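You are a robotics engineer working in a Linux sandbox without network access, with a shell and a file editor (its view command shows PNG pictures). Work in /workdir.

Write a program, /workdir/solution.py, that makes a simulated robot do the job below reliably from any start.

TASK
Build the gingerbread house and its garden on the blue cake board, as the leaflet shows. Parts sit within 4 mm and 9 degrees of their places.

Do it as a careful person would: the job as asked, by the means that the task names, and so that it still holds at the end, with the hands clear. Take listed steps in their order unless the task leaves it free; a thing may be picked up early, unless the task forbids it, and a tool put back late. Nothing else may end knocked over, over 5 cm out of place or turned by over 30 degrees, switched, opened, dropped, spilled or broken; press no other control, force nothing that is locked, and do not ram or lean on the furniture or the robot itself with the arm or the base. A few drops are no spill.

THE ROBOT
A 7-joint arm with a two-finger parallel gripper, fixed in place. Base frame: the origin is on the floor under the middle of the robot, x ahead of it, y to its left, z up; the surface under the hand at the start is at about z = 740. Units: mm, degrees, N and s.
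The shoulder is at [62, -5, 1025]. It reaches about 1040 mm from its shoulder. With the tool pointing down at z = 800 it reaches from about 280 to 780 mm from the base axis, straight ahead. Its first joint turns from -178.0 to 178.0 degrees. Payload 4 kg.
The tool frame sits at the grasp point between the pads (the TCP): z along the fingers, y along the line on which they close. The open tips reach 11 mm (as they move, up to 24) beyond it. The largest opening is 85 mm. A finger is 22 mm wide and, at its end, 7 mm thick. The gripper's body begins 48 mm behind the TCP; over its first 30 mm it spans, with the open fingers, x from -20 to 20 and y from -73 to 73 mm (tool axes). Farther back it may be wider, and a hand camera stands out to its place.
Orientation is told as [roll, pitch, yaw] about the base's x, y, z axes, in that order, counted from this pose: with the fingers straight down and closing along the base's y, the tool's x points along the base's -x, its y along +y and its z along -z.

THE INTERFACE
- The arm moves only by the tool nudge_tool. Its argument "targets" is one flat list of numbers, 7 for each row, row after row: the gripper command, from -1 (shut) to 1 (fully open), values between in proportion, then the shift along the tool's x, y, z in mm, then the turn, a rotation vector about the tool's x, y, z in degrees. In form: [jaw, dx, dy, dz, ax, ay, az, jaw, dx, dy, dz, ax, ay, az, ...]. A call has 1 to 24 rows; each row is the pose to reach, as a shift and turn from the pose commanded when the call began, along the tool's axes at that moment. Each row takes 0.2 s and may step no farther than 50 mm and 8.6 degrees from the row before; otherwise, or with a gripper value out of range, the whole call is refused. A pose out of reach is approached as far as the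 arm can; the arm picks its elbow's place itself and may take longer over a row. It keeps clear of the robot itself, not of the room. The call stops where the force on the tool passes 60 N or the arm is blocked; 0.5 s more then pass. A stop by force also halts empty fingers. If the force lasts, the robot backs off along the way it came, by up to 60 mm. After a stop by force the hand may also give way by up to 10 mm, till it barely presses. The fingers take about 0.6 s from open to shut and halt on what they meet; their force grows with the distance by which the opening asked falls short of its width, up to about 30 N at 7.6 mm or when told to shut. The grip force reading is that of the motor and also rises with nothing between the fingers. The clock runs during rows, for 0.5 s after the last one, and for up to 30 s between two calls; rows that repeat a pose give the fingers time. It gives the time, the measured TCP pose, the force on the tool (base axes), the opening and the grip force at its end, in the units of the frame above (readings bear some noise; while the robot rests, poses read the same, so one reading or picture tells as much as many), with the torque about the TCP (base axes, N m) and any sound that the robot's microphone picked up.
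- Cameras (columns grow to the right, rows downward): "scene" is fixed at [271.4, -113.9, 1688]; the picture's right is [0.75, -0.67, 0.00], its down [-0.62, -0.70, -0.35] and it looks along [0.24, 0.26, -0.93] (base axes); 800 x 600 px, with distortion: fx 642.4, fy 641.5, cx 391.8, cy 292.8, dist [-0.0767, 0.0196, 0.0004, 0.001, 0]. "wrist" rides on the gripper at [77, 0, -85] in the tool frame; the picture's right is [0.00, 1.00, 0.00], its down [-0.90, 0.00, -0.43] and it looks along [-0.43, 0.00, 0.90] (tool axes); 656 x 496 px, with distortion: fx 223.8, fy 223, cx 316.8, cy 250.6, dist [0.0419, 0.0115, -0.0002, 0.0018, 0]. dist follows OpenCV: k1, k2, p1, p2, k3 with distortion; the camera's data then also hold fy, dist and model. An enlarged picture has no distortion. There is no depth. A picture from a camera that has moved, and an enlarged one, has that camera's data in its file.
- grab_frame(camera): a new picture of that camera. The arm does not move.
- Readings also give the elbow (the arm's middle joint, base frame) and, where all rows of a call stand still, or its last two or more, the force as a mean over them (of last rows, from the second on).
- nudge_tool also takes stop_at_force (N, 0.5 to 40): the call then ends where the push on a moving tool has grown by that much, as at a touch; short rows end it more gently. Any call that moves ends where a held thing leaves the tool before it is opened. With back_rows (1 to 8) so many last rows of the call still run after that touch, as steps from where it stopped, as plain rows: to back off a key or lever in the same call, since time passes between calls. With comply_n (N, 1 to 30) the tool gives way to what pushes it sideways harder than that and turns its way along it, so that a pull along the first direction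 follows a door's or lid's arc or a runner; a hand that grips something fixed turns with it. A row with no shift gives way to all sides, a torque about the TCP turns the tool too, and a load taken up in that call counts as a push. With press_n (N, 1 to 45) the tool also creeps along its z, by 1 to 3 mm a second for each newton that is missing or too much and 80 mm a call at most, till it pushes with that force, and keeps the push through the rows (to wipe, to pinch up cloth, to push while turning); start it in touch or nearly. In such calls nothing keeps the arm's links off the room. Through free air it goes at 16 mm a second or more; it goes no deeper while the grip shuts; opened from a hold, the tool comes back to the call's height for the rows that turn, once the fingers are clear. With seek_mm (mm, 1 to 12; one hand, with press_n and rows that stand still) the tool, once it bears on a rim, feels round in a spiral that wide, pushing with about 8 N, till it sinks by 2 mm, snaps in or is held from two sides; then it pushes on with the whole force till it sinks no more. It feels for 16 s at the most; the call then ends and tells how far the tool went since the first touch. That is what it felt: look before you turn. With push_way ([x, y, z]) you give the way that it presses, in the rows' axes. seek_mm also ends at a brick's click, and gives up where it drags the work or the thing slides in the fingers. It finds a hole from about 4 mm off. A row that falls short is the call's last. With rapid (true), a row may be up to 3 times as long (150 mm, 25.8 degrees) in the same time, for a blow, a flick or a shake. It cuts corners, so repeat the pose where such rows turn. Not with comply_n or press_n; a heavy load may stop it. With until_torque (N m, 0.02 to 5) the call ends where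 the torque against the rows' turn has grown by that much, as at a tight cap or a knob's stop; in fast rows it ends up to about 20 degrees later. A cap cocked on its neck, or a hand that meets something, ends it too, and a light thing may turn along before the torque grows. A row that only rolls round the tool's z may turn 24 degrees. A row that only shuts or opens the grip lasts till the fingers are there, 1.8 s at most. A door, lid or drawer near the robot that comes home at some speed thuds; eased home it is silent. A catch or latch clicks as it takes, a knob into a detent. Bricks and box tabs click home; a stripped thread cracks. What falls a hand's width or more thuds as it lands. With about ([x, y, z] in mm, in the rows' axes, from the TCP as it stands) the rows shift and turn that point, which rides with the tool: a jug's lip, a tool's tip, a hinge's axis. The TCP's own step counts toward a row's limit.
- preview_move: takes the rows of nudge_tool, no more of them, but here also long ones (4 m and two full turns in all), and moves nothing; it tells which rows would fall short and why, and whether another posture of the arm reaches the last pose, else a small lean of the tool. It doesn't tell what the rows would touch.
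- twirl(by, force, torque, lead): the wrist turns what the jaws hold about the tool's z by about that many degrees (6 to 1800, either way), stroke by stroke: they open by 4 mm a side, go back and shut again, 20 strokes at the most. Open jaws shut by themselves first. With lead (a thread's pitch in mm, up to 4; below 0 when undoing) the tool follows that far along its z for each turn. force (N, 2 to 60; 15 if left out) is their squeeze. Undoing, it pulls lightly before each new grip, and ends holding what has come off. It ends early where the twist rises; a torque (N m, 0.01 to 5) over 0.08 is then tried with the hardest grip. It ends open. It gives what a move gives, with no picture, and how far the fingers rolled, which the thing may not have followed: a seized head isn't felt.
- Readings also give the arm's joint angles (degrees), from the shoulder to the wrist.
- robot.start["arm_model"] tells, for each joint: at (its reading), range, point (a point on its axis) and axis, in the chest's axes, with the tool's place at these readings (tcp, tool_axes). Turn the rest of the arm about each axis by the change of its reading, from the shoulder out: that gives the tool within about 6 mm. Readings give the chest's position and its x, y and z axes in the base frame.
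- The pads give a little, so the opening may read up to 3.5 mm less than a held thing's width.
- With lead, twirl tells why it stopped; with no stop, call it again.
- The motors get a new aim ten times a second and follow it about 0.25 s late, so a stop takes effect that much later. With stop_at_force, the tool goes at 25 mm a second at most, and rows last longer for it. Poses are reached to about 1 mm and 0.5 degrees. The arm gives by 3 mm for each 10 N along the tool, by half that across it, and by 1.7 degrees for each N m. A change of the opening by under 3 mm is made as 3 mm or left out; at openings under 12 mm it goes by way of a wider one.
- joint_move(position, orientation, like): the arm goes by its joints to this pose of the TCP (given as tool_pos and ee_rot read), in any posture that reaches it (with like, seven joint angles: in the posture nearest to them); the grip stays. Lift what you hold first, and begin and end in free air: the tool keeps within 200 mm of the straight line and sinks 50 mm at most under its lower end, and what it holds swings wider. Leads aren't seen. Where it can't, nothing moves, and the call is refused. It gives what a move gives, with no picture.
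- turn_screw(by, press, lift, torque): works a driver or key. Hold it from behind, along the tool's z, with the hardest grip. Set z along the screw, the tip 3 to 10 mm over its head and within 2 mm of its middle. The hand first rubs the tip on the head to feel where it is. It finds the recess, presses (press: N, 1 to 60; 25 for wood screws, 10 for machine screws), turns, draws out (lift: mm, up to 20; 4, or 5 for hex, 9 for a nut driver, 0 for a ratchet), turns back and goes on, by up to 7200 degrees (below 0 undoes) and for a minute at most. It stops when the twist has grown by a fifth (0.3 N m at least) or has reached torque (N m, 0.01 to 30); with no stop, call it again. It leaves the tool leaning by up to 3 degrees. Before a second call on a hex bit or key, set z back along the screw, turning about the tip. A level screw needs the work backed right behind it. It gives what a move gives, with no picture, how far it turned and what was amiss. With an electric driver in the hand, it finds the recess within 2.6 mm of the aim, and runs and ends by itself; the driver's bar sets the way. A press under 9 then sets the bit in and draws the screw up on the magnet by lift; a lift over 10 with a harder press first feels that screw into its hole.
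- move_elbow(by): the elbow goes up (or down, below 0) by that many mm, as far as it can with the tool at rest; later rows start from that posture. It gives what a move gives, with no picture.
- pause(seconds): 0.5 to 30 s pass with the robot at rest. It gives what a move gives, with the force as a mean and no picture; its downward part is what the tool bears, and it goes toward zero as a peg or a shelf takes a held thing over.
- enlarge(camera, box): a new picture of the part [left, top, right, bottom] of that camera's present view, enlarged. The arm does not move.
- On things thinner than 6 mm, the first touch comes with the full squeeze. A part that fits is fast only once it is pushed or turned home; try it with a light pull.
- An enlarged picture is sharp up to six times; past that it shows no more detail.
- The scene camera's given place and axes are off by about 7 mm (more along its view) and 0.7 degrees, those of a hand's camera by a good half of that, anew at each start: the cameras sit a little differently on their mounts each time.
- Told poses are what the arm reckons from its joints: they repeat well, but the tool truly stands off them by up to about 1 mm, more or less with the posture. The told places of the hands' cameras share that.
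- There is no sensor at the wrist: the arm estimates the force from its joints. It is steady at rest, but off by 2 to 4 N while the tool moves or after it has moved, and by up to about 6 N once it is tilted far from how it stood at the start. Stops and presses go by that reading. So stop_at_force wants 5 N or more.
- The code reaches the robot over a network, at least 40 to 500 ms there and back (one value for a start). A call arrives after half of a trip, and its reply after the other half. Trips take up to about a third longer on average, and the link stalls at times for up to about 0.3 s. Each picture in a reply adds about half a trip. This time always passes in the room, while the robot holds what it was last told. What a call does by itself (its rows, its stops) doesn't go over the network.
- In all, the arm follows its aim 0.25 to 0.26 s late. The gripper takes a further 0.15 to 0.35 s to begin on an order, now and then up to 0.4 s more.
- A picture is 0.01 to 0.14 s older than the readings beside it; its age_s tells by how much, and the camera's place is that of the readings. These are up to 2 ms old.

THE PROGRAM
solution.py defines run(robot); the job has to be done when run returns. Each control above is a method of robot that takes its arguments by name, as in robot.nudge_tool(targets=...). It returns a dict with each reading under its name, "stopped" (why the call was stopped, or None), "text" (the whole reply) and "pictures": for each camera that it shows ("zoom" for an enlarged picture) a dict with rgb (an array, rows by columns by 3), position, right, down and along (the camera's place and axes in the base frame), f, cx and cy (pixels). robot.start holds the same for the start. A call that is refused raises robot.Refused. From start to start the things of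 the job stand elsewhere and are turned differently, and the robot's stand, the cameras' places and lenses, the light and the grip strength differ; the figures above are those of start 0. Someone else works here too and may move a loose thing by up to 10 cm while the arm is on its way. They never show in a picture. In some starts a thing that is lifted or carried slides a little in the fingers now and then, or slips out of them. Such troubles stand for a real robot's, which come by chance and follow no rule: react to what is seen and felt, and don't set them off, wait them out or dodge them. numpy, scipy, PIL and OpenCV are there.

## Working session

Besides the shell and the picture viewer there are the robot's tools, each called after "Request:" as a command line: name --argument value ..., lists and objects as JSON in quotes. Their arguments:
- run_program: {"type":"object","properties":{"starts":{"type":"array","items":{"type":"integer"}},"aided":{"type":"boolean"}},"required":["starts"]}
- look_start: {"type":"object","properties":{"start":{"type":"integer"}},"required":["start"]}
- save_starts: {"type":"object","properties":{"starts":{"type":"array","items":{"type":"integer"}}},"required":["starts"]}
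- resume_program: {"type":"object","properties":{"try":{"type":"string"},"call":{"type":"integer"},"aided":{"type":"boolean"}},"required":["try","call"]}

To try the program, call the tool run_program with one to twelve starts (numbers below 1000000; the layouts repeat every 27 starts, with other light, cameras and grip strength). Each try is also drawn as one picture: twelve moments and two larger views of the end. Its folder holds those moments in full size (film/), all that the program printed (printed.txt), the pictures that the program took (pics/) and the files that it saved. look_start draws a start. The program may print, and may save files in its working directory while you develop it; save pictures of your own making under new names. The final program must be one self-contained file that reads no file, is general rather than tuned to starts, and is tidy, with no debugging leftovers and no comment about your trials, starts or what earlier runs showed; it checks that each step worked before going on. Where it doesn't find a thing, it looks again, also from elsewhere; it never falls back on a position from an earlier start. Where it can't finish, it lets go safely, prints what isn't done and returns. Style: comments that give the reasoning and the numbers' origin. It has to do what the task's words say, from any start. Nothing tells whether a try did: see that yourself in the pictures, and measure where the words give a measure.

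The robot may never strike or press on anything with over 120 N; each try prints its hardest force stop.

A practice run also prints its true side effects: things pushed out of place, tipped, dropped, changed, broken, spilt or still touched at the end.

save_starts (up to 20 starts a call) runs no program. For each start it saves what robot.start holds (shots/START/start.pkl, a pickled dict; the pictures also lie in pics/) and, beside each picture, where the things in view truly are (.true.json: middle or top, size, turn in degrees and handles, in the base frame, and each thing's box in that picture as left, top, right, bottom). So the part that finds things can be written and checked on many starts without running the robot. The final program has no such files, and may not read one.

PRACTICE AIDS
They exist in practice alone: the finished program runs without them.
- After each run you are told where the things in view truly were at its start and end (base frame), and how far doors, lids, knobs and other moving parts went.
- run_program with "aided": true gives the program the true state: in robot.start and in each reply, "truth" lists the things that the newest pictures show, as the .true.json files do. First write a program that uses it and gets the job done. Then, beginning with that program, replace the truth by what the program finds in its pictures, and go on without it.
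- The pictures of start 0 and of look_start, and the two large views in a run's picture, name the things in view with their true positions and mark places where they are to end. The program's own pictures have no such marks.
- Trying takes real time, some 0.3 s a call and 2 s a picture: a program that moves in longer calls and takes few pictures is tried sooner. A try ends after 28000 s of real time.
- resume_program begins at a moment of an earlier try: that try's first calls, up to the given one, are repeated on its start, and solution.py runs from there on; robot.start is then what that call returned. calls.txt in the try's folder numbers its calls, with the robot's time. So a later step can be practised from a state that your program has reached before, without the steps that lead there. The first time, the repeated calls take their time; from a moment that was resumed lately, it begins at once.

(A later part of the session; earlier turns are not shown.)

```bash
cd /workdir && cat src/a_geom.py src/b_models.py
```

```text
import collections
import contextlib
import copy
import itertools
from functools import lru_cache

import cv2
import numpy as np
from scipy.spatial.transform import Rotation

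# ------------------------------------------------------------------ poses
# A pose is a 4 x 4 matrix; lengths are in mm and angles in degrees.

X, Y, Z = np.eye(3)


def pose(at=(0, 0, 0), x=0, y=0, z=0):
    """The pose at a point, turned about z, then its own y, then its own x."""
    T = np.eye(4)
    T[:3, :3] = Rotation.from_euler("ZYX", [z, y, x], degrees=True).as_matrix()
    T[:3, 3] = at
    return T


def twist(v):
    """The pose of a shift v[:3] and a rotation vector v[3:]."""
    T = np.eye(4)
    T[:3, :3] = Rotation.from_rotvec(v[3:], degrees=True).as_matrix()
    T[:3, 3] = v[:3]
    return T


def untwist(T):
    return np.r_[T[:3, 3], Rotation.from_matrix(T[:3, :3]).as_rotvec(degrees=True)]


def inv(T):
    return np.linalg.inv(T)


def apply(T, points):
    """Points carried by one pose, or by each of a stack of poses."""
    moved = np.asarray(points, float) @ np.swapaxes(T[..., :3, :3], -1, -2)
    return moved + (T[:3, 3] if T.ndim == 2 else T[..., None, :3, 3])


def shifted(T, by):
    T = T.copy()
    T[..., :3, 3] += by
    return T


def unit(v):
    return v / np.linalg.norm(v, axis=-1, keepdims=True).clip(1e-9)


def angle(a, b):
    return np.degrees(np.arccos(np.clip(np.sum(unit(a) * unit(b), -1), -1, 1)))


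def apart(A, B):
    """The distance and the turn between two poses."""
    v = untwist(inv(A) @ B)
    return np.linalg.norm(v[:3]), np.linalg.norm(v[3:])


def heading(T):
    return np.degrees(np.arctan2(T[1, 0], T[0, 0]))


def between(A, B, share):
    """The pose so far along the straight line and the shortest turn from A to B."""
    return A @ twist(untwist(inv(A) @ B) * share)


# ------------------------------------------------------------------ solids

class Shape:
    """An outline in x-z, drawn out to y = +-half, or spun round z if half is None.

    It gives signed distances (for clearance and for what hides what) and the
    edges that a camera would see (for fitting to pictures).
    """

    def __init__(self, outline, half, colour, at=None):
        P = np.array(outline, float)
        if np.sum(P[:, 0] * np.roll(P[:, 1], -1) - P[:, 1] * np.roll(P[:, 0], -1)) < 0:
            P = P[::-1]
        self.outline, self.half, self.colour = P, half, colour
        self.T = np.eye(4) if at is None else at
        self.back = inv(self.T)
        (x0, z0), (x1, z1) = P.min(0), P.max(0)
        self.low = np.array([-x1, -x1, z0] if half is None else [x0, -half, z0])
        self.high = np.array([x1, x1 if half is None else half, z1])
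        self.corners = apply(self.T, list(itertools.product(*zip(self.low, self.high))))
        self.sides = np.roll(P, -1, 0) - P
        self.normals = unit(self.sides[:, ::-1] * [1, -1])
        self.cell = max(0.2, np.ptp(P, axis=0).max() / 500)
        self._field = None
        self._sample_edges(max(1.5, np.ptp(P, axis=0).max() / 70))

    def moved(self, T):
        other = copy.copy(self)
        other.T, other.back, other.corners = T @ self.T, inv(T @ self.T), apply(T, self.corners)
        return other

    def _sample_edges(self, step):
        P, N = self.outline, self.normals
        counts = np.maximum(1, np.round(np.linalg.norm(self.sides, axis=1) / step)).astype(int)
        side = np.repeat(np.arange(len(P)), counts)
        share = np.concatenate([(np.arange(n) + 0.5) / n for n in counts])
        self.rim, self.rim_normals = P[side] + self.sides[side] * share[:, None], N[side]
        sharp = np.sum(N * np.roll(N, 1, 0), 1) < 0.9

        def lift(v, y=0.0):
            return np.c_[v[:, 0], np.full(len(v), y), v[:, 1]]

        # Each entry: points, tangents, the normals of the two faces that meet
        # there, and whether they meet sharply enough to show as a crease.
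        edges = []
        if self.half is None:
            for i in np.flatnonzero(sharp & (P[:, 0] > 0.5)):
                n = max(12, int(2 * np.pi * P[i, 0] / step))
                R = Rotation.from_euler("z", np.arange(n)[:, None] * 2 * np.pi / n)
                p, a, b = lift(np.array([P[i], N[i - 1], N[i]]))
                edges.append((R.apply(p), R.apply(Y), R.apply(a), R.apply(b), np.ones(n, bool)))
        else:
            n = len(side)
            for s in (-1, 1):
                edges.append((lift(self.rim, s * self.half), lift(unit(self.sides[side])),
                              lift(N[side]), np.tile(s * Y, (n, 1)), np.ones(n, bool)))
            n = max(2, int(2 * self.half / step))
            for y in ((np.arange(n) + 0.5) / n * 2 - 1) * (self.half - 0.5):
                edges.append((lift(P, y), np.tile(Y, (len(P), 1)), lift(np.roll(N, 1, 0)), lift(N), sharp))
        self.edges = [np.concatenate(c) for c in zip(*edges)]

    def _flat_distance(self, u):
        """Signed distance to the outline, from a raster with a 3 mm margin."""
        origin = self.outline.min(0) - 3
        if self._field is None:
            outline = self.outline
            if self.half is None:
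                outline = np.where((outline[:, :1] < 0.01) & (X[:2] > 0), -10.0, outline)
            w, h = ((np.ptp(self.outline, axis=0) + 6) / self.cell).astype(int) + 1
            mask = np.zeros((h, w), np.uint8)
            cv2.fillPoly(mask, [np.round((outline - origin) / self.cell * 16).astype(np.int32)], 1, shift=4)
            outside, inside = (cv2.distanceTransform(m, cv2.DIST_L2, 5) for m in (1 - mask, mask))
            self._field = (outside - np.maximum(inside - 1, 0)) * self.cell
        g = (u - origin) / self.cell
        k = np.clip(np.round(g), 0, np.array(self._field.shape[::-1]) - 1).astype(int)
        beyond = np.maximum(np.linalg.norm(g - k, axis=-1) - 1, 0) * self.cell
        return self._field[k[..., 1], k[..., 0]] + beyond

    def local_distance(self, p):
        if self.half is None:
            return self._flat_distance(np.stack([np.hypot(p[..., 0], p[..., 1]), p[..., 2]], -1))
        a, b = self._flat_distance(p[..., ::2]), np.abs(p[..., 1]) - self.half
        return np.where((a > 0) & (b > 0), np.hypot(a, b), np.maximum(a, b))

    def hides(self, points, eye, depth):
        """Whether the line from each point to the eye goes over depth into the shape."""
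        p = apply(self.back, points)
        d = apply(self.back, eye) - p
        length = np.linalg.norm(d, axis=1)
        d = d / length[:, None] + 1e-9
        grow = max(0.0, -depth)
        a, b = (self.low - grow - p) / d, (self.high + grow - p) / d
        near, far = np.minimum(a, b).max(1).clip(0.5), np.minimum(np.maximum(a, b).min(1), length)
        hidden = far > near
        i = np.flatnonzero(hidden)
        if len(i):
            n = int(np.clip((far - near)[i].max() / 1.5, 6, 40))
            s = near[i, None] + (far - near)[i, None] * (np.arange(n) + 0.5) / n
            hidden[i] = self.local_distance(p[i, None] + s[..., None] * d[i, None]).min(1) < -depth
        return hidden

    def contour(self, eye):
        """Edge points facing the eye, their outward normals across the line of sight, and
        which of them lie on the silhouette; all in the body's frame. The normals are
        shortened as much as the edges are by the view."""
        e = apply(self.back, eye)
        p, m, rim = self._straight_edges(e)
        if self.half is None:
            q, n = self._round_edges(e)
            p, m, rim = np.r_[p, q], np.r_[m, n], np.r_[rim, np.ones(len(q), bool)]
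        return apply(self.T, p), m @ self.T[:3, :3].T, rim

    def _straight_edges(self, e):
        if not self.edges:
            return np.zeros((0, 3)), np.zeros((0, 3)), np.zeros(0, bool)
        p, t, a, b, sharp = self.edges
        ray = unit(e - p)
        fa, fb = np.sum(a * ray, 1), np.sum(b * ray, 1)
        rim = fa * fb < 0
        m = np.cross(t, ray)
        # A crease beside a face seen at a grazing angle can't be told from the
        # silhouette next to it, and an edge seen end on has no direction.
        keep = (rim | (sharp & (np.minimum(fa, fb) > 0.12))) & (np.linalg.norm(m, axis=1) > 0.2)
        m = m * np.where(np.sum(m * (a + b), 1) < 0, -1, 1)[:, None]
        return p[keep], m[keep], rim[keep]

    def _round_edges(self, e):
        (r, z), (nr, nz) = self.rim.T, self.rim_normals.T
        c = (nr * r - nz * (e[2] - z)) / (nr * np.hypot(e[0], e[1]) + 1e-9)
        ok = (np.abs(c) < 1) & (r > 0.3)
        turn = np.arctan2(e[1], e[0]) + np.r_[np.arccos(c[ok]), -np.arccos(c[ok])]
        r, z, nr, nz = (np.tile(v[ok], 2) for v in (r, z, nr, nz))
        return (np.c_[r * np.cos(turn), r * np.sin(turn), z],
                np.c_[nr * np.cos(turn), nr * np.sin(turn), nz])

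    def facets(self):
        """Flat polygons that together cover the shape from any side, in the body's frame."""
        if self.half is None:
            rings = [[(r * c, r * s, z) for r, z in self.outline] for c, s in arc((0, 0), 1, 0, 180, 8)]
            return [apply(self.T, ring + [(-x, -y, z) for x, y, z in ring[::-1]]) for ring in rings]
        a, b = (apply(self.T, np.insert(self.outline, 1, y, 1)) for y in (-self.half, self.half))
        return [a, b, *np.stack([a, np.roll(a, 1, 0), np.roll(b, 1, 0), b], 1)]

    def skin(self, step):
        """Points all over the surface, about step apart, in the body's frame."""
        rim = np.concatenate([p + np.arange(0, 1, 1 / np.ceil(np.linalg.norm(d) / step + 1e-9))[:, None] * d
                              for p, d in zip(self.outline, self.sides)])
        rim = rim[np.sort(np.unique(np.round(rim / step * 2), axis=0, return_index=True)[1])]
        if self.half is None:
            points = [(r * np.cos(a), r * np.sin(a), z) for r, z in rim
                      for a in np.linspace(0, 2 * np.pi, int(2 * np.pi * r / step) + 3, endpoint=False)]
        else:
            ys = np.linspace(-self.half, self.half, int(2 * self.half / step) + 2)
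            grid = np.mgrid[self.low[0] + step / 2:self.high[0]:step, self.low[2] + step / 2:self.high[2]:step]
            grid = grid.reshape(2, -1).T
            face = grid[self._flat_distance(grid) < -step / 3]
            points = [(x, y, z) for x, z in rim for y in ys] + [(x, y, z) for x, z in face for y in ys[[0, -1]]]
        return apply(self.T, points)


class Ball(Shape):
    def __init__(self, radius, colour, at=None):
        super().__init__(arc((0, 0), radius, -90, 90, 16), None, colour, at)
        self.radius, self.edges = radius, []

    def _round_edges(self, e):
        way, lean = unit(e), self.radius / np.linalg.norm(e)
        u = unit(np.cross(way, [0.3, 0.5, 0.8]))
        a = np.linspace(0, 2 * np.pi, 48, endpoint=False)[:, None]
        n = lean * way + np.sqrt(1 - lean ** 2) * (np.cos(a) * u + np.sin(a) * np.cross(way, u))
        return self.radius * n, n


def arc(centre, radius, start, end, n):
    a = np.radians(np.linspace(start, end, n + 1))
    return list(np.array(centre) + radius * np.c_[np.cos(a), np.sin(a)])


def mirrored(right):
    """A whole outline from its right half, given from the bottom to the top."""
    return [tuple(p) for p in right] + [(-x, z) for x, z in right[::-1] if x > 1e-6]


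def block(x0, x1, y0, y1, z0, z1, colour):
    return Shape([(x0, z0), (x1, z0), (x1, z1), (x0, z1)], (y1 - y0) / 2, colour, pose((0, (y0 + y1) / 2, 0)))


class Solid:
    """A rigid set of shapes."""

    def __init__(self, shapes):
        self.shapes = shapes
        corners = np.concatenate([s.corners for s in shapes])
        self.low, self.high = corners.min(0), corners.max(0)
        self.middle = (self.low + self.high) / 2
        self.radius = np.linalg.norm(self.high - self.middle)

    def distance(self, points, cap):
        """Signed distance of points in the solid's frame, or cap where it is more."""
        d = np.full(points.shape[:-1], float(cap))
        near = np.all((points > self.low - cap) & (points < self.high + cap), -1)
        if near.any():
            p = points[near]
            best = np.full(len(p), float(cap))
            for s in self.shapes:
                i = np.all((p > s.corners.min(0) - cap) & (p < s.corners.max(0) + cap), 1)
                if i.any():
                    best[i] = np.minimum(best[i], s.local_distance(apply(s.back, p[i])))
            d[near] = best
        return d

    def hides(self, points, eye, depth):
        way = unit(eye - points)
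        along = np.sum((self.middle - points) * way, 1).clip(0)
        miss = np.linalg.norm(points + way * along[:, None] - self.middle, axis=1)
        i = np.flatnonzero(miss < self.radius + max(0, -depth))
        hidden = np.zeros(len(points), bool)
        for s in self.shapes if len(i) else []:
            hidden[i] |= s.hides(points[i], eye, depth)
        return hidden

    @lru_cache(maxsize=None)
    def skin(self, step):
        """Surface points and their colours."""
        sets = [s.skin(step) for s in self.shapes]
        points = np.concatenate(sets)
        colours = np.concatenate([np.full(len(p), s.colour) for p, s in zip(sets, self.shapes)])
        outer = self.distance(points, 1) > -0.8
        return points[outer], colours[outer]

    @lru_cache(maxsize=None)
    def patches(self, count):
        """So many points spread evenly over the surface, with their normals and colours."""
        points, colours = self.skin(max(1.0, self.radius / 40))
        chosen = np.random.default_rng(0).permutation(len(points))[:count]
        points = points[chosen]
        slope = [self.distance(points + 0.6 * way, 3) - self.distance(points - 0.6 * way, 3) for way in (X, Y, Z)]
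        return points, unit(np.transpose(slope)), colours[chosen]


def joined(things):
    """One solid made of several (solid, pose) pairs."""
    return Solid([s.moved(T) for solid, T in things for s in solid.shapes])
from a_geom import *  # DEV

# ------------------------------------------------------------------ the hand

PAD = 7.0          # a finger's thickness at its end
LINK = 57.1        # the length of the links on which a finger swings


def tip(opening):
    """How far the finger tips reach past the TCP: 11 mm when open, 24 when shut."""
    return 0.94 * np.sqrt(LINK ** 2 - (opening / 2 - 5.2) ** 2) - 29.6


def link(a, b, radius):
    """The outline of a bar with round ends."""
    way = np.degrees(np.arctan2(b[1] - a[1], b[0] - a[0]))
    return arc(a, radius, way + 90, way + 270, 4) + arc(b, radius, way - 90, way + 90, 4)


@lru_cache(maxsize=None)
def fingers(opening):
    """Both fingers with their four-bar linkages, in the tool frame."""
    y, z = opening / 2, tip(opening)
    swing = 33.4 - np.degrees(np.arcsin((y - 5.2) / LINK))
    knee = arc((30.6, -83.1), 31.8, swing, swing, 1)[0]
    pad = [(-11, z - 37.5), (11, z - 37.5), *arc((7, z - 4), 4, 0, 90, 3), *arc((-7, z - 4), 4, 90, 180, 3)]
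    back = [(y + 5, z - 5), (y + 13, z - 5), (y + 15, z - 36), (y + 27, z - 45), (y + 25, z - 56), (y + 5, z - 46)]
    bars = ((back, 7.5), (link((y + 7.8, z - 44.4), (12.7, -76.6), 6.5), 18.5),
            (link((y + 25.7, z - 50.9), knee, 6.5), 13.5), (link(knee, (30.6, -83.1), 8), 13.5))
    shapes = []
    for side in (-1, 1):
        shapes.append(Shape(pad, PAD / 2, None, pose((0, side * (y + PAD / 2), 0))))
        shapes += [Shape(outline, half, None, pose(z=90 * side)) for outline, half in bars]
    return Solid(shapes)


# The gripper's base, the wrist, the hand camera and the module behind it.
WRIST = Solid([
    Shape([(0, -66), (20, -66), (39, -80), (39, -145), (48, -150), (48, -330), (0, -330)], None, None),
    block(35, 103, -20, 20, -125, -76, None),
    block(35, 80, -48, 48, -175, -140, None),
])
WRIST_LENGTH = 310     # from the TCP to the middle of the wrist


@lru_cache(maxsize=None)
def finger_tips(opening):
    """Points on the rims of the pads' ends."""
    rim = [*arc((7, -4), 4, 0, 90, 2), (3.5, 0), (0, 0), (11, -9), (11, -14), (11, -19)]
    return np.array([(sx * x, sy * (opening / 2 + y), tip(opening) + z)
                     for x, z in rim for y in (0, PAD / 2, PAD) for sx in (-1, 1) for sy in (-1, 1)])


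@lru_cache(maxsize=None)
def hand_points(opening):
    return np.r_[fingers(opening).skin(5)[0], WRIST.skin(12)[0]]


# ------------------------------------------------------------------ the kit
# Sizes are those of the kit's parts. A plate's frame is at the middle of its foot,
# with z up and y through its thickness.

THICK = 7.0
TABLE_TOP = 740.0


def plate(right, colour="ginger"):
    return Solid([Shape(mirrored(right), THICK / 2, colour)])


def rails(at, half, colour):
    """Two chamfered rails that leave 0.6 mm on each side of a plate."""
    profile = [(4.1, 0), (7.65, 0), (7.65, 9.5), (5.55, 9.5), (4.1, 7.7)]
    return [Shape(profile, half, colour, at @ pose(z=turn)) for turn in (90, -90)]


def stops(at, x):
    """The two blocks that close a slot's ends."""
    profile = [(x, 0), (x + 2.4, 0), (x + 2.4, 7.2), (x + 1.9, 7.7), (x + 0.5, 7.7), (x, 7.2)]
    return [Shape(profile, 7.6, "white", at @ pose(z=turn)) for turn in (0, 180)]


def socket(at, colour):
    return [Shape([(2.8, 0), (7.9, 0), (6.55, 14.8), (4.0, 14.8), (2.8, 11)], None, colour, at)]


# Places on the board: its frame is at the middle of its top, y from the garden to the house.
HOUSE = pose((0, 52.6, 0))
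FRONT, BACK = (HOUSE @ pose((0, y, 0)) for y in (-39.4, 39.4))
WALLS = [HOUSE @ pose((x, 0, 0), z=90) for x in (-44.5, 44.5)]
TREE = pose((-89.1, -32.4, 0))
FIGURE_SLOT = pose((83.0, -30.4, 0))
FENCE_SLOTS = [pose((x, -99.1, 0)) for x in (-72.9, 72.9)]
SOCKETS = [pose((x, -58.7, 0)) for x in (-24.3, 24.3)]

BOARD_THICK = 13.2
BOARD_TOP = TABLE_TOP + BOARD_THICK
BOARD = Solid([block(-130, 130, -117.5, 117.5, -BOARD_THICK, 0, "blue")] + sum(
    [rails(at, 33.3, "white") + stops(at, 53.1) for at in (FRONT, BACK)]
    + [rails(at, 25, "white") for at in WALLS]
    + [rails(TREE @ pose((x, 0, 0)), 10.5, "white") for x in (-18.8, 18.8)] + [stops(TREE, 30.6)]
    + [rails(FIGURE_SLOT, 19, "white") + stops(FIGURE_SLOT, 20.5)]
    + [rails(at, 32.3, "white") + stops(at, 33.6) for at in FENCE_SLOTS]
    + [socket(at, "white") for at in SOCKETS], []))

# The two holders: frames at the middle of their tops, x along their length.
HOLDER_THICK = 10.0
HOLDER_SLAB = block(-162.5, 162.5, -67.5, 67.5, -HOLDER_THICK, 0, "wood")
SLOTS = [pose((45 * k, 0, 0), z=90) for k in range(-3, 4)]
FENCE_RESTS = [pose((x, 0, 0), z=90) for x in (-140, -98)]
ROOF_RESTS = [pose((x, 0, 0)) for x in (-35, 57)]
STICK_RESTS = [pose((135, y, 0)) for y in (-46, 46)]
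SLOTTED = Solid([HOLDER_SLAB] + sum([rails(at, 32, "wood") for at in SLOTS], []))
FLAT = Solid([HOLDER_SLAB] + sum([rails(at, 30, "wood") for at in FENCE_RESTS]
                                 + [socket(at, "wood") for at in STICK_RESTS], []))

# The leaflet is an A3 card that leans back by 27 degrees; its frame is at the middle
# of its lower edge, y away from the reader.
CARD = Shape([(-210, 0), (210, 0), (210, 297), (-210, 297)], 0.5, "white", pose(x=-27))
LEAFLET = Solid([CARD])
LEAFLET_ROOM = Solid([Shape([(-3, 0), (195, 0), (140, 272), (130, 272)], 218, None, pose(z=90))])

GABLE = [(50.1, 0), (50.1, 48.4), (59.3, 55.0), (66.5, 64.3), (62.9, 66.9), (57.3, 61.2), (0, 106)]
TIERS = [(29.1, 0), (29.1, 11.8), (19.9, 28.4), (24.3, 28.4), (15.3, 47.6), (18.6, 47.6)]
PITCH = 38.0       # of the gables' slopes
STICK = 57.0       # from the middle of a lollipop's head to the end of its stick

WINDOW = plate(GABLE)
DOOR = plate(arc((0, 34.2), 13.1, 90, 0, 6) + [(13.1, 0)] + GABLE)
SIDE = plate([(34.5, 0), (34.5, 62)])
FORKED = plate(TIERS + [(9.8, 66), (6.1, 66), (4.25, 62), (4.25, 34.5), (0, 34.5)], "green")
POINTED = plate([(0, 35.7), (4.25, 35.7), (4.25, 4), (6.1, 0)] + TIERS + [(0.3, 86)], "green")
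FIGURE = plate([(0, 19), (5, 0), (18.9, 0), (18.9, 11), (11.1, 29), (11.1, 36.3)] + arc((20.3, 41.2), 4.8, -90, 90, 6)
               + [(5, 47.5)] + arc((0, 56.8), 10.6, -50, 90, 8))
FENCE = plate([(32.1, 0), (32.1, 26.4), (24.1, 33.2), (16, 26.4), (8, 33.2), (0, 26.4)])
ROOF = Solid([block(-34.6, 34.6, -54, 54, 0, THICK, "ginger"),
              Shape([(0, 7), (8.9, 7), (8.7, 19), (7.4, 22.5), (4.5, 25.3), (0, 25.3)], None, "red")])
CHIMNEY = Solid([Shape(mirrored([(0, 12.3), (15.9, 0), (15.9, 33.3)]), 10.9, "ginger"),
                 block(-16.2, 16.2, -11.2, 11.2, 33.3, 36.5, "white")])


def lollipop(colour):
    """Its frame is at the middle of the head, with the stick along -z."""
    band = Shape([(0, -2.6), (11, -2.6), (11, 2.6), (0, 2.6)], None, colour)
    stick = Shape([(0, -STICK), (2, -STICK), (2, -9), (0, -9)], None, "white")
    return Solid([Ball(10.1, colour), band, stick])
```

```bash
cd /workdir && cat src/c_vision.py
```

```text
from b_models import *  # DEV

# ------------------------------------------------------------------ pictures

# Colours as ranges of u = log(red / green) and v = log(green / blue), which
# hardly change with shade. They hold once the camera's cast is taken out.
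COLOURS = {
    "ginger": ((0.38, 0.90), (0.33, 3.0)),
    "green": ((-3.0, -0.20), (0.28, 3.0)),
    "blue": ((-0.50, -0.09), (-0.35, 0.0)),
    "white": ((-0.09, 0.13), (-0.10, 0.22)),
    "wood": ((0.10, 0.37), (0.19, 0.75)),
    "red": ((0.85, 3.0), (-0.60, 0.45)),
    "yellow": ((0.05, 0.45), (0.90, 5.0)),
}
# Toward its outline, glossy sugar mirrors its surroundings and pales to these.
PALE = {"red": ((0.15, 3.0), (-0.60, 0.20)), "yellow": ((-0.02, 0.45), (0.25, 5.0))}
BLUE_CHROMA = np.array([-0.20, -0.125])   # the board under neutral light
WOOD_CHROMA = np.array([0.12, 0.24])      # and the table


def within(value, low, high, soft=0.04):
    return np.clip(np.minimum(value - low, high - value) / (2 * soft) + 0.5, 0, 1)


def sample(image, uv):
    """The image at these pixel places, 0 outside it."""
    flat = uv.reshape(-1, 2).astype(np.float32)
    padded = np.zeros((-(-max(len(flat), 1) // 1024) * 1024, 2), np.float32)
    padded[:len(flat)] = flat
    out = cv2.remap(image, padded.reshape(-1, 1024, 2), None, cv2.INTER_LINEAR)
    return out.reshape(-1, *image.shape[2:])[:len(flat)].reshape(uv.shape[:-1] + image.shape[2:])


def camera_pose(picture):
    T = np.eye(4)
    T[:3, :3] = Rotation.from_matrix(np.c_[picture["right"], picture["down"], picture["along"]]).as_matrix()
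    T[:3, 3] = picture["position"]
    return T


class View:
    """An undistorted picture and the pose it was taken from.

    screens are the (solid, pose) pairs of the robot that may stand in its way;
    wobble is how far (mm) it may be shifted against other views.
    """

    def __init__(self, picture, T, cast=(0, 0), screens=(), wobble=0.3):
        self.rgb, self.f = picture["rgb"], picture["f"]
        self.centre = np.array([picture["cx"], picture["cy"]])
        self.size = np.array(self.rgb.shape[1::-1])
        self.T, self.cast, self.screens, self.wobble = T, cast, list(screens), wobble
        self._cache = {}

    @property
    def eye(self):
        return self.T[:3, 3]

    def project(self, points):
        p = (points - self.eye) @ self.T[:3, :3]
        return self.f * p[..., :2] / p[..., 2:].clip(1) + self.centre

    def ray(self, uv):
        d = (np.asarray(uv) - self.centre) / self.f
        return np.concatenate([d, np.ones_like(d[..., :1])], -1) @ self.T[:3, :3].T

    def on_level(self, uv, z):
        ray = self.ray(uv)
        return self.eye + ray * (z - self.eye[2]) / ray[..., 2:]

    def scale(self, points):
        """Pixels per mm at these points."""
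        return self.f / ((points - self.eye) @ self.T[:3, 2]).clip(1)

    def frames(self, points, margin=3):
        uv = self.project(points)
        return np.all((uv > margin) & (uv < self.size - 1 - margin), -1)

    def sees(self, points, others=()):
        """Which points are in the picture with neither the robot nor others before them."""
        seen = self.frames(points)
        for things, depth in ((self.screens, -1.0), (others, 0.3)):
            for solid, T in things:
                i = np.flatnonzero(seen)
                if len(i):
                    back = inv(T)
                    seen[i] = ~solid.hides(apply(back, points[i]), apply(back, self.eye), depth)
        return seen

    def shift(self, by):
        """Correct the pose that the picture was taken from."""
        self.T, self.screens = by @ self.T, [(solid, by @ T) for solid, T in self.screens]

    def _kept(self, key, make):
        if key not in self._cache:
            self._cache[key] = make()
        return self._cache[key]

    def smooth(self, blur):
        return self._kept(blur, lambda: cv2.GaussianBlur(self.rgb.astype(np.float32), (0, 0), blur))

    def chroma(self):
        def make():
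            log = np.log(self.smooth(1.0) + 6)
            return log[..., :2] - log[..., 1:] - np.float32(self.cast)
        return self._kept("chroma", make)

    def colour(self, name, blur=0):
        """How much each pixel is of this colour, 0 to 1."""
        def make():
            if blur:
                return cv2.GaussianBlur(self.colour(name), (0, 0), blur)
            (u, v), uv = COLOURS[name], self.chroma()
            share = within(uv[..., 0], *u) * within(uv[..., 1], *v)
            # The black fingers are as colourless as icing.
            return share * within(self.smooth(1.0)[..., 1], 50, 999, 15) if name == "white" else share
        return self._kept((name, blur), make)

    def cover(self, things, colour=None):
        """The pixels covered by these things, or by their shapes that may be of one colour."""
        mask = np.zeros(self.rgb.shape[:2], np.uint8)
        for solid, T in things:
            for shape in solid.shapes:
                if colour is None or shape.colour in (None, colour):
                    drawn = [self.project(apply(T, facet)).clip(-9000, 9000) for facet in shape.facets()]
                    if shape.half is None:
                        drawn = [cv2.convexHull(np.concatenate(drawn).astype(np.float32))]
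                    for polygon in drawn:
                        cv2.fillPoly(mask, [np.round(polygon).astype(np.int32)], 1)
        return mask

    def forget(self):
        self._cache = {}


# ------------------------------------------------------------------ fitting a solid to pictures

SWELL = 0.15       # mm by which blur may move a whole silhouette in or out


class Edges:
    """The edges of a solid that a view should show, in the solid's frame."""

    def __init__(self, solid, T, view, others):
        eye = apply(inv(T), view.eye)
        found = [(s.colour, *s.contour(eye)) for s in solid.shapes if s.colour in COLOURS]
        colour = np.concatenate([np.full(len(p), c) for c, p, _, _ in found])
        p, m, rim = (np.concatenate(c) for c in list(zip(*found))[1:])
        length, m = np.linalg.norm(m, axis=1), unit(m)
        # Both sides of an edge have to be in sight for it to be measured.
        seen = view.sees(apply(T, p + 0.15 * m), [(solid, T), *others])
        for side in (-0.8, 0.8):
            seen[seen] = view.sees(apply(T, p + side * m)[seen], others)
        self.view, self.colour, self.p, self.m, self.rim = view, colour[seen], p[seen], m[seen], rim[seen]
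        self.length = length[seen]
        # A silhouette before something of its own colour need not show.
        self.plain = self.rim.copy()
        outside = view.project(apply(T, self.p + 0.8 * self.m))
        for name in set(self.colour) & {"ginger", "green"}:
            self.plain &= (self.colour != name) | (sample(view.cover(others, name), outside) == 0)
        for name in set(self.colour) & set(PALE):
            i, beyond = self.colour == name, self.p + 0.3 * self.m
            own = Solid([s for s in solid.shapes if s.colour == name])
            self.rim[i] &= ~own.hides(beyond[i] + 40 * unit(beyond[i] - eye), eye, 0)
            self.plain &= self.rim

    def measure(self, T, reach):
        """Scan across each edge and score every place where the picture has one."""
        view, n = self.view, len(self.p)
        p, m = apply(T, self.p), self.m @ T[:3, :3].T
        self.pixel = 1 / view.scale(p)
        step = np.maximum(reach / 9, 0.8 * self.pixel)
        blur = float(np.clip(2 ** np.round(np.log2(np.median(step / self.pixel) * 0.7)), 0.5, 4))
        taps = np.arange(-13, 14)
        line = p[:, None] + (step[:, None] * taps)[..., None] * m[:, None]
        along = np.cross(m, unit(p - view.eye)) * np.maximum(self.pixel * 1.5, 0.35)[:, None]
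        uv = np.stack([view.project(line + k * along[:, None]) for k in (-1, 0, 1)])
        rgb = sample(view.smooth(blur), uv).mean(0)
        inside = np.zeros((n, len(taps)), np.float32)
        for name in set(self.colour):
            i = self.colour == name
            inside[i] = sample(view.colour(name), uv[:, i]).mean(0)
            if name in PALE:
                chroma = sample(view.chroma(), uv[:, i]).mean(0)
                pale = within(chroma[..., 0], *PALE[name][0]) * within(chroma[..., 1], *PALE[name][1])
                inside[i] = np.maximum(inside[i], 0.8 * pale)
        # A change of hue counts for more than one of brightness, which shadows also give.
        change = rgb[:, 2:] - rgb[:, :-2]
        level = rgb[:, 2:] + rgb[:, :-2] + 30
        relative = 2 * change / level
        # In deep shade the grain and its smoothing blur the edges, so these count for less.
        self.weight = self.length * (rgb[:, 10:17].max((1, 2)) / 80).clip(0.2, 1) ** 2
        contrast = np.abs(relative.mean(2)) + 3 * relative.std(2)
        strength = np.linalg.norm(change, axis=2) + 3 * (relative.std(2) * level.mean(2))
        a, b, c = strength[:, 1:-3], strength[:, 2:-2], strength[:, 3:-1]
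        peak = (b >= a) & (b > c) & view.frames(line, 1)[:, 3:-3]
        self.places = step[:, None] * (taps[3:-3] + (0.5 * (a - c) / (a - 2 * b + c - 1e-6)).clip(-0.5, 0.5))
        before = np.maximum(inside[:, :-6], inside[:, 1:-5])
        after = np.minimum(inside[:, 6:], inside[:, 5:-1])
        fitting = np.where(self.rim[:, None], (0.05 + before) * (1 - 0.65 * after), 0.4 * before * after)
        self.scores = peak * fitting * np.clip((contrast[:, 2:-2] - 0.03) / 0.15, 0, 1)

    def match(self, moved, spread):
        """For edges moved so far since the scan: the gap to the likeliest place, and its score."""
        gaps = self.places - moved[:, None]
        spread = np.maximum(spread, self.pixel)[:, None]
        best = np.argmax(self.scores / (1 + (gaps / spread) ** 2) ** 2, 1)
        rows = np.arange(len(best))
        return gaps[rows, best], self.scores[rows, best]


class Fit:
    """A pose found in pictures. quality is the share of the silhouette that lies on edges
    of the right colour, weakest the least such share on any of its sides, count the number
    of edge points looked at, and mount the correction of the camera's pose."""

    def __init__(self, T, quality=0.0, weakest=0.0, count=0, mount=None):
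        self.T, self.quality, self.weakest, self.count, self.mount = T, quality, weakest, count, mount


def levers(T, p, m):
    """How a small shift and turn in the frame T move the points p along m."""
    p, m = apply(inv(T), p), m @ T[:3, :3]
    return np.c_[m, np.radians(np.cross(p, m))]


def fit(solid, T, views, freedom, others=(), reach=4.0, pivot=None, mount=None):
    """Move a solid from T until its edges lie on those in the views.

    freedom gives how far it may be expected to shift and turn along the axes of
    pivot (by default its own). With mount, the same for the camera on its mount,
    which is then solved for as well. The scans narrow from reach to 0.8 mm.
    """
    grip = np.eye(4) if pivot is None else inv(T) @ pivot
    first = T @ grip
    spreads = [freedom, np.full(6, 1e-4) if mount is None else mount]
    spreads += [np.full(3, v.wobble if len(views) > 1 else 1e-4) for v in views]
    # Blur makes silhouettes look a little swollen or shrunk, which must not pass for distance.
    spreads.append([SWELL])
    stiffness = 1 / np.concatenate(spreads).astype(float) ** 2
    state = np.zeros(len(stiffness))
    reaches = [reach * 0.55 ** k for k in range(8) if reach * 0.55 ** k > 1.0] + [0.8, 0.8]
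    edges = []
    for k, span in enumerate(reaches):
        # A camera that is off by a pose sees what a true one would of a solid moved the other way.
        seen = [v.T @ inv(shifted(twist(state[6:12]), state[12 + 3 * i:15 + 3 * i])) @ inv(v.T) @ T
                for i, v in enumerate(views)]
        if k in (0, len(reaches) - 3):
            edges = [Edges(solid, S, v, [(o, S @ inv(T) @ P) for o, P in others]) for S, v in zip(seen, views)]
        used = []
        for i, (e, S) in enumerate(zip(edges, seen)):
            if len(e.p) > 3:
                e.measure(S, span)
                p, m = apply(S, e.p), e.m @ S[:3, :3].T
                J = np.zeros((len(p), len(state)))
                J[:, :6], J[:, 6:12] = levers(S @ grip, p, m), -levers(e.view.T, p, m)
                J[:, 12 + 3 * i:15 + 3 * i], J[:, -1] = J[:, 6:9], e.rim
                used.append((e, J))
        if not used:
            return Fit(T)
        step = np.zeros(len(state))
        for spread in span * np.array([0.8, 0.55, 0.4, 0.3]):
            H, g = np.diag(stiffness), -stiffness * state
            for e, J in used:
                gap, score = e.match(J @ step + e.rim * state[-1], spread)
                # Neighbouring points share their errors, hence the floor of 0.4 mm.
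                noise = 0.4 ** 2 + (1.5 * e.pixel) ** 2 + (0.5 * spread) ** 2
                w = e.weight * score / noise / (1 + (gap / np.maximum(spread, e.pixel)) ** 2) ** 2
                H, g = H + (J.T * w) @ J, g + (J.T * w) @ (gap + J @ step)
            step = np.linalg.solve(H, g)
        T = T @ grip @ twist(step[:6]) @ inv(grip)
        state = state + step
        state[:6] = untwist(inv(first) @ T @ grip)
    tally = []
    for e, J in used:
        gap, score = e.match(J[:, :-1] @ step[:-1] + e.rim * state[-1], 0.3)
        hit = (np.abs(gap) < np.maximum(0.6, 1.2 * e.pixel)) & (score > 0.12)
        right, down = (e.m @ T[:3, :3].T @ e.view.T[:3, :2]).T
        side = np.round(np.arctan2(down, right) / (np.pi / 2)) % 4
        close = score / (1 + (gap / np.maximum(0.4, e.pixel)) ** 2) ** 2
        tally.append(np.c_[hit * e.weight, close * e.weight, e.weight, side][e.plain])
    hits, close, weights, side = np.concatenate(tally).T
    _state["support"] = close.sum() / (weights.sum() + 15)  # DEV
    sides = [hits[side == k].sum() / weights[side == k].sum() for k in range(4) if weights[side == k].sum() > 1.5]
    _state["swell"] = state[-1]  # DEV
    return Fit(T, hits.sum() / max(weights.sum(), 1), min(sides, default=0), weights.sum(), twist(state[6:12]))


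# ------------------------------------------------------------------ searching pictures for a solid

class Pattern:
    """Fields of colour seen from above, to be searched for like a solid. Each is given by its
    colour and two opposite corners, between which it rises along y; all count the same."""

    def __init__(self, *fields):
        self.colours = np.array([colour for colour, _, _ in fields])
        self.corners = np.array([corners for _, *corners in fields], float)
        self.middle, self.radius = self.corners.mean((0, 1)), np.abs(self.corners).max()

    def patches(self, count):
        field = np.arange(count) % len(self.colours)
        first, second = self.corners[field].transpose(1, 0, 2)
        shares = np.random.default_rng(0).random((count, 2))[:, [0, 1, 1]]
        return first + shares * (second - first), np.tile(Z, (count, 1)), self.colours[field]


class Clues:
    """Where some views show each colour, apart from what known things account for. If the
    size of what is sought is given, much larger patches (a basket, a card) count for little."""

    def __init__(self, views, known=(), size=None):
        self.views, self.known, self.size, self.maps = views, known, size, {}

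    def map(self, view, colour, blur):
        """+1 where the view has the colour, -1 where it hasn't and 0 where that tells
        nothing, smoothed over blur mm at the height of the work."""
        key = (id(view), colour, blur)
        if key not in self.maps:
            scale = view.f / max(60, view.eye[2] - TABLE_TOP - 30)
            if blur:
                self.maps[key] = cv2.GaussianBlur(self.map(view, colour, 0), (0, 0), blur * scale)
            else:
                taken = view.cover(self.known, colour) | view.cover(view.screens)
                free = 1 - cv2.dilate(taken, np.ones((int(2 * scale) * 2 + 1,) * 2, np.uint8))
                share = view.colour(colour) * free
                if self.size:
                    share = share * (1 - cv2.blur(share, (int(2.5 * self.size * scale) * 2 + 1,) * 2))
                self.maps[key] = 2 * share - free
        return self.maps[key]

    def spots(self, colour, points, blur, count):
        """Those of the points at which the views agree best on this colour."""
        votes = np.array([sample(self.map(v, colour, blur), v.project(points)) for v in self.views])
        total = votes.sum(0) / np.sqrt(np.abs(votes).sum(0) + 1)
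        best = np.argsort(-total)[:count]
        return points[best[total[best] > 0]]

    def likeness(self, solid, poses, blur, count=160):
        """For each pose, how well the solid's colours would cover those of the views.
        Each patch counts by the area that it turns to the camera."""
        points, normals, colours = solid.patches(count)
        total = np.zeros(len(poses))
        for first in range(0, len(poses), 4000):
            T = poses[first:first + 4000]
            for view in self.views:
                C = (inv(view.T) @ T).astype(np.float32)
                p = points.astype(np.float32) @ np.swapaxes(C[:, :3, :3], 1, 2) + C[:, None, :3, 3]
                uv = view.f * p[..., :2] / p[..., 2:].clip(1) + view.centre.astype(np.float32)
                way = -np.einsum("nji,nj->ni", C[:, :3, :3], unit(C[:, :3, 3]))
                facing = (way @ normals.T).clip(0)
                for colour in set(colours):
                    i = colours == colour
                    shown = sample(self.map(view, colour, blur), uv[:, i])
                    total[first:first + 4000] += np.sum(shown * facing[:, i], 1)
        return total / len(points)

    def hunt(self, solid, poses, spread, keep=5, count=160):
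        """The likeliest few poses of a solid, climbing from the best of those given.

        spread tells how far the given ones lie apart: shifts along, and turns
        about, the base's axes. Steps and smoothing shrink together.
        """
        if not len(poses):
            return []
        blur = max(1.0, 0.6 * spread[0])
        poses = distinct(solid, poses, self.likeness(solid, poses, blur, count), 4 * keep)
        random = np.random.default_rng(0)
        for share in (0.7, 0.5, 0.5, 0.3, 0.3, 0.15, 0.15):
            steps = random.normal(size=(len(poses), 40, 6)) * np.array(spread) * share
            steps[:, 0] = 0
            tries = np.repeat(poses[:, None], 40, 1)
            middles = apply(poses, [solid.middle])
            R = Rotation.from_rotvec(steps[..., 3:].reshape(-1, 3), degrees=True).as_matrix().reshape(-1, 40, 3, 3)
            tries[..., :3, :3] = R @ tries[..., :3, :3]
            tries[..., :3, 3] = middles + steps[..., :3] - tries[..., :3, :3] @ solid.middle
            scores = self.likeness(solid, tries.reshape(-1, 4, 4), max(1.0, blur * share), 3 * count).reshape(-1, 40)
            poses = tries[np.arange(len(poses)), scores.argmax(1)]
        return list(distinct(solid, poses, scores.max(1), keep))


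def distinct(solid, poses, scores, count):
    """The best poses, without those that nearly repeat a better one."""
    poses = poses[np.argsort(-scores)[:3000]]
    marks = apply(poses, [solid.middle, solid.middle + solid.radius * Z, solid.middle + solid.radius * X])
    chosen, free = [], np.ones(len(poses), bool)
    while free.any() and len(chosen) < count:
        chosen.append(free.argmax())
        free &= np.linalg.norm(marks - marks[chosen[-1]], axis=2).max(1) > 0.4 * solid.radius
    return poses[chosen]


def grid(centre, reach, step, levels):
    """Points step apart within reach of a centre, at each of the given heights."""
    xy = np.mgrid[-reach:reach:step, -reach:reach:step].reshape(2, -1).T
    xy = xy[np.linalg.norm(xy, axis=1) < reach] + centre[:2]
    return np.concatenate([np.c_[xy, np.full(len(xy), z)] for z in levels])


def spun(anchor, places, turn, stances=(np.eye(4),)):
    """All the poses with a solid's point anchor at one of the places: in each of the
    stances and at headings turn degrees apart."""
    turns = np.array([pose(z=yaw) @ S @ pose(-np.array(anchor)) for S in stances for yaw in np.arange(0, 360, turn)])
    poses = np.repeat(turns[None], len(places), 0)
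    poses[..., :3, 3] += np.reshape(places, (-1, 1, 3))
    return poses.reshape(-1, 4, 4)
```

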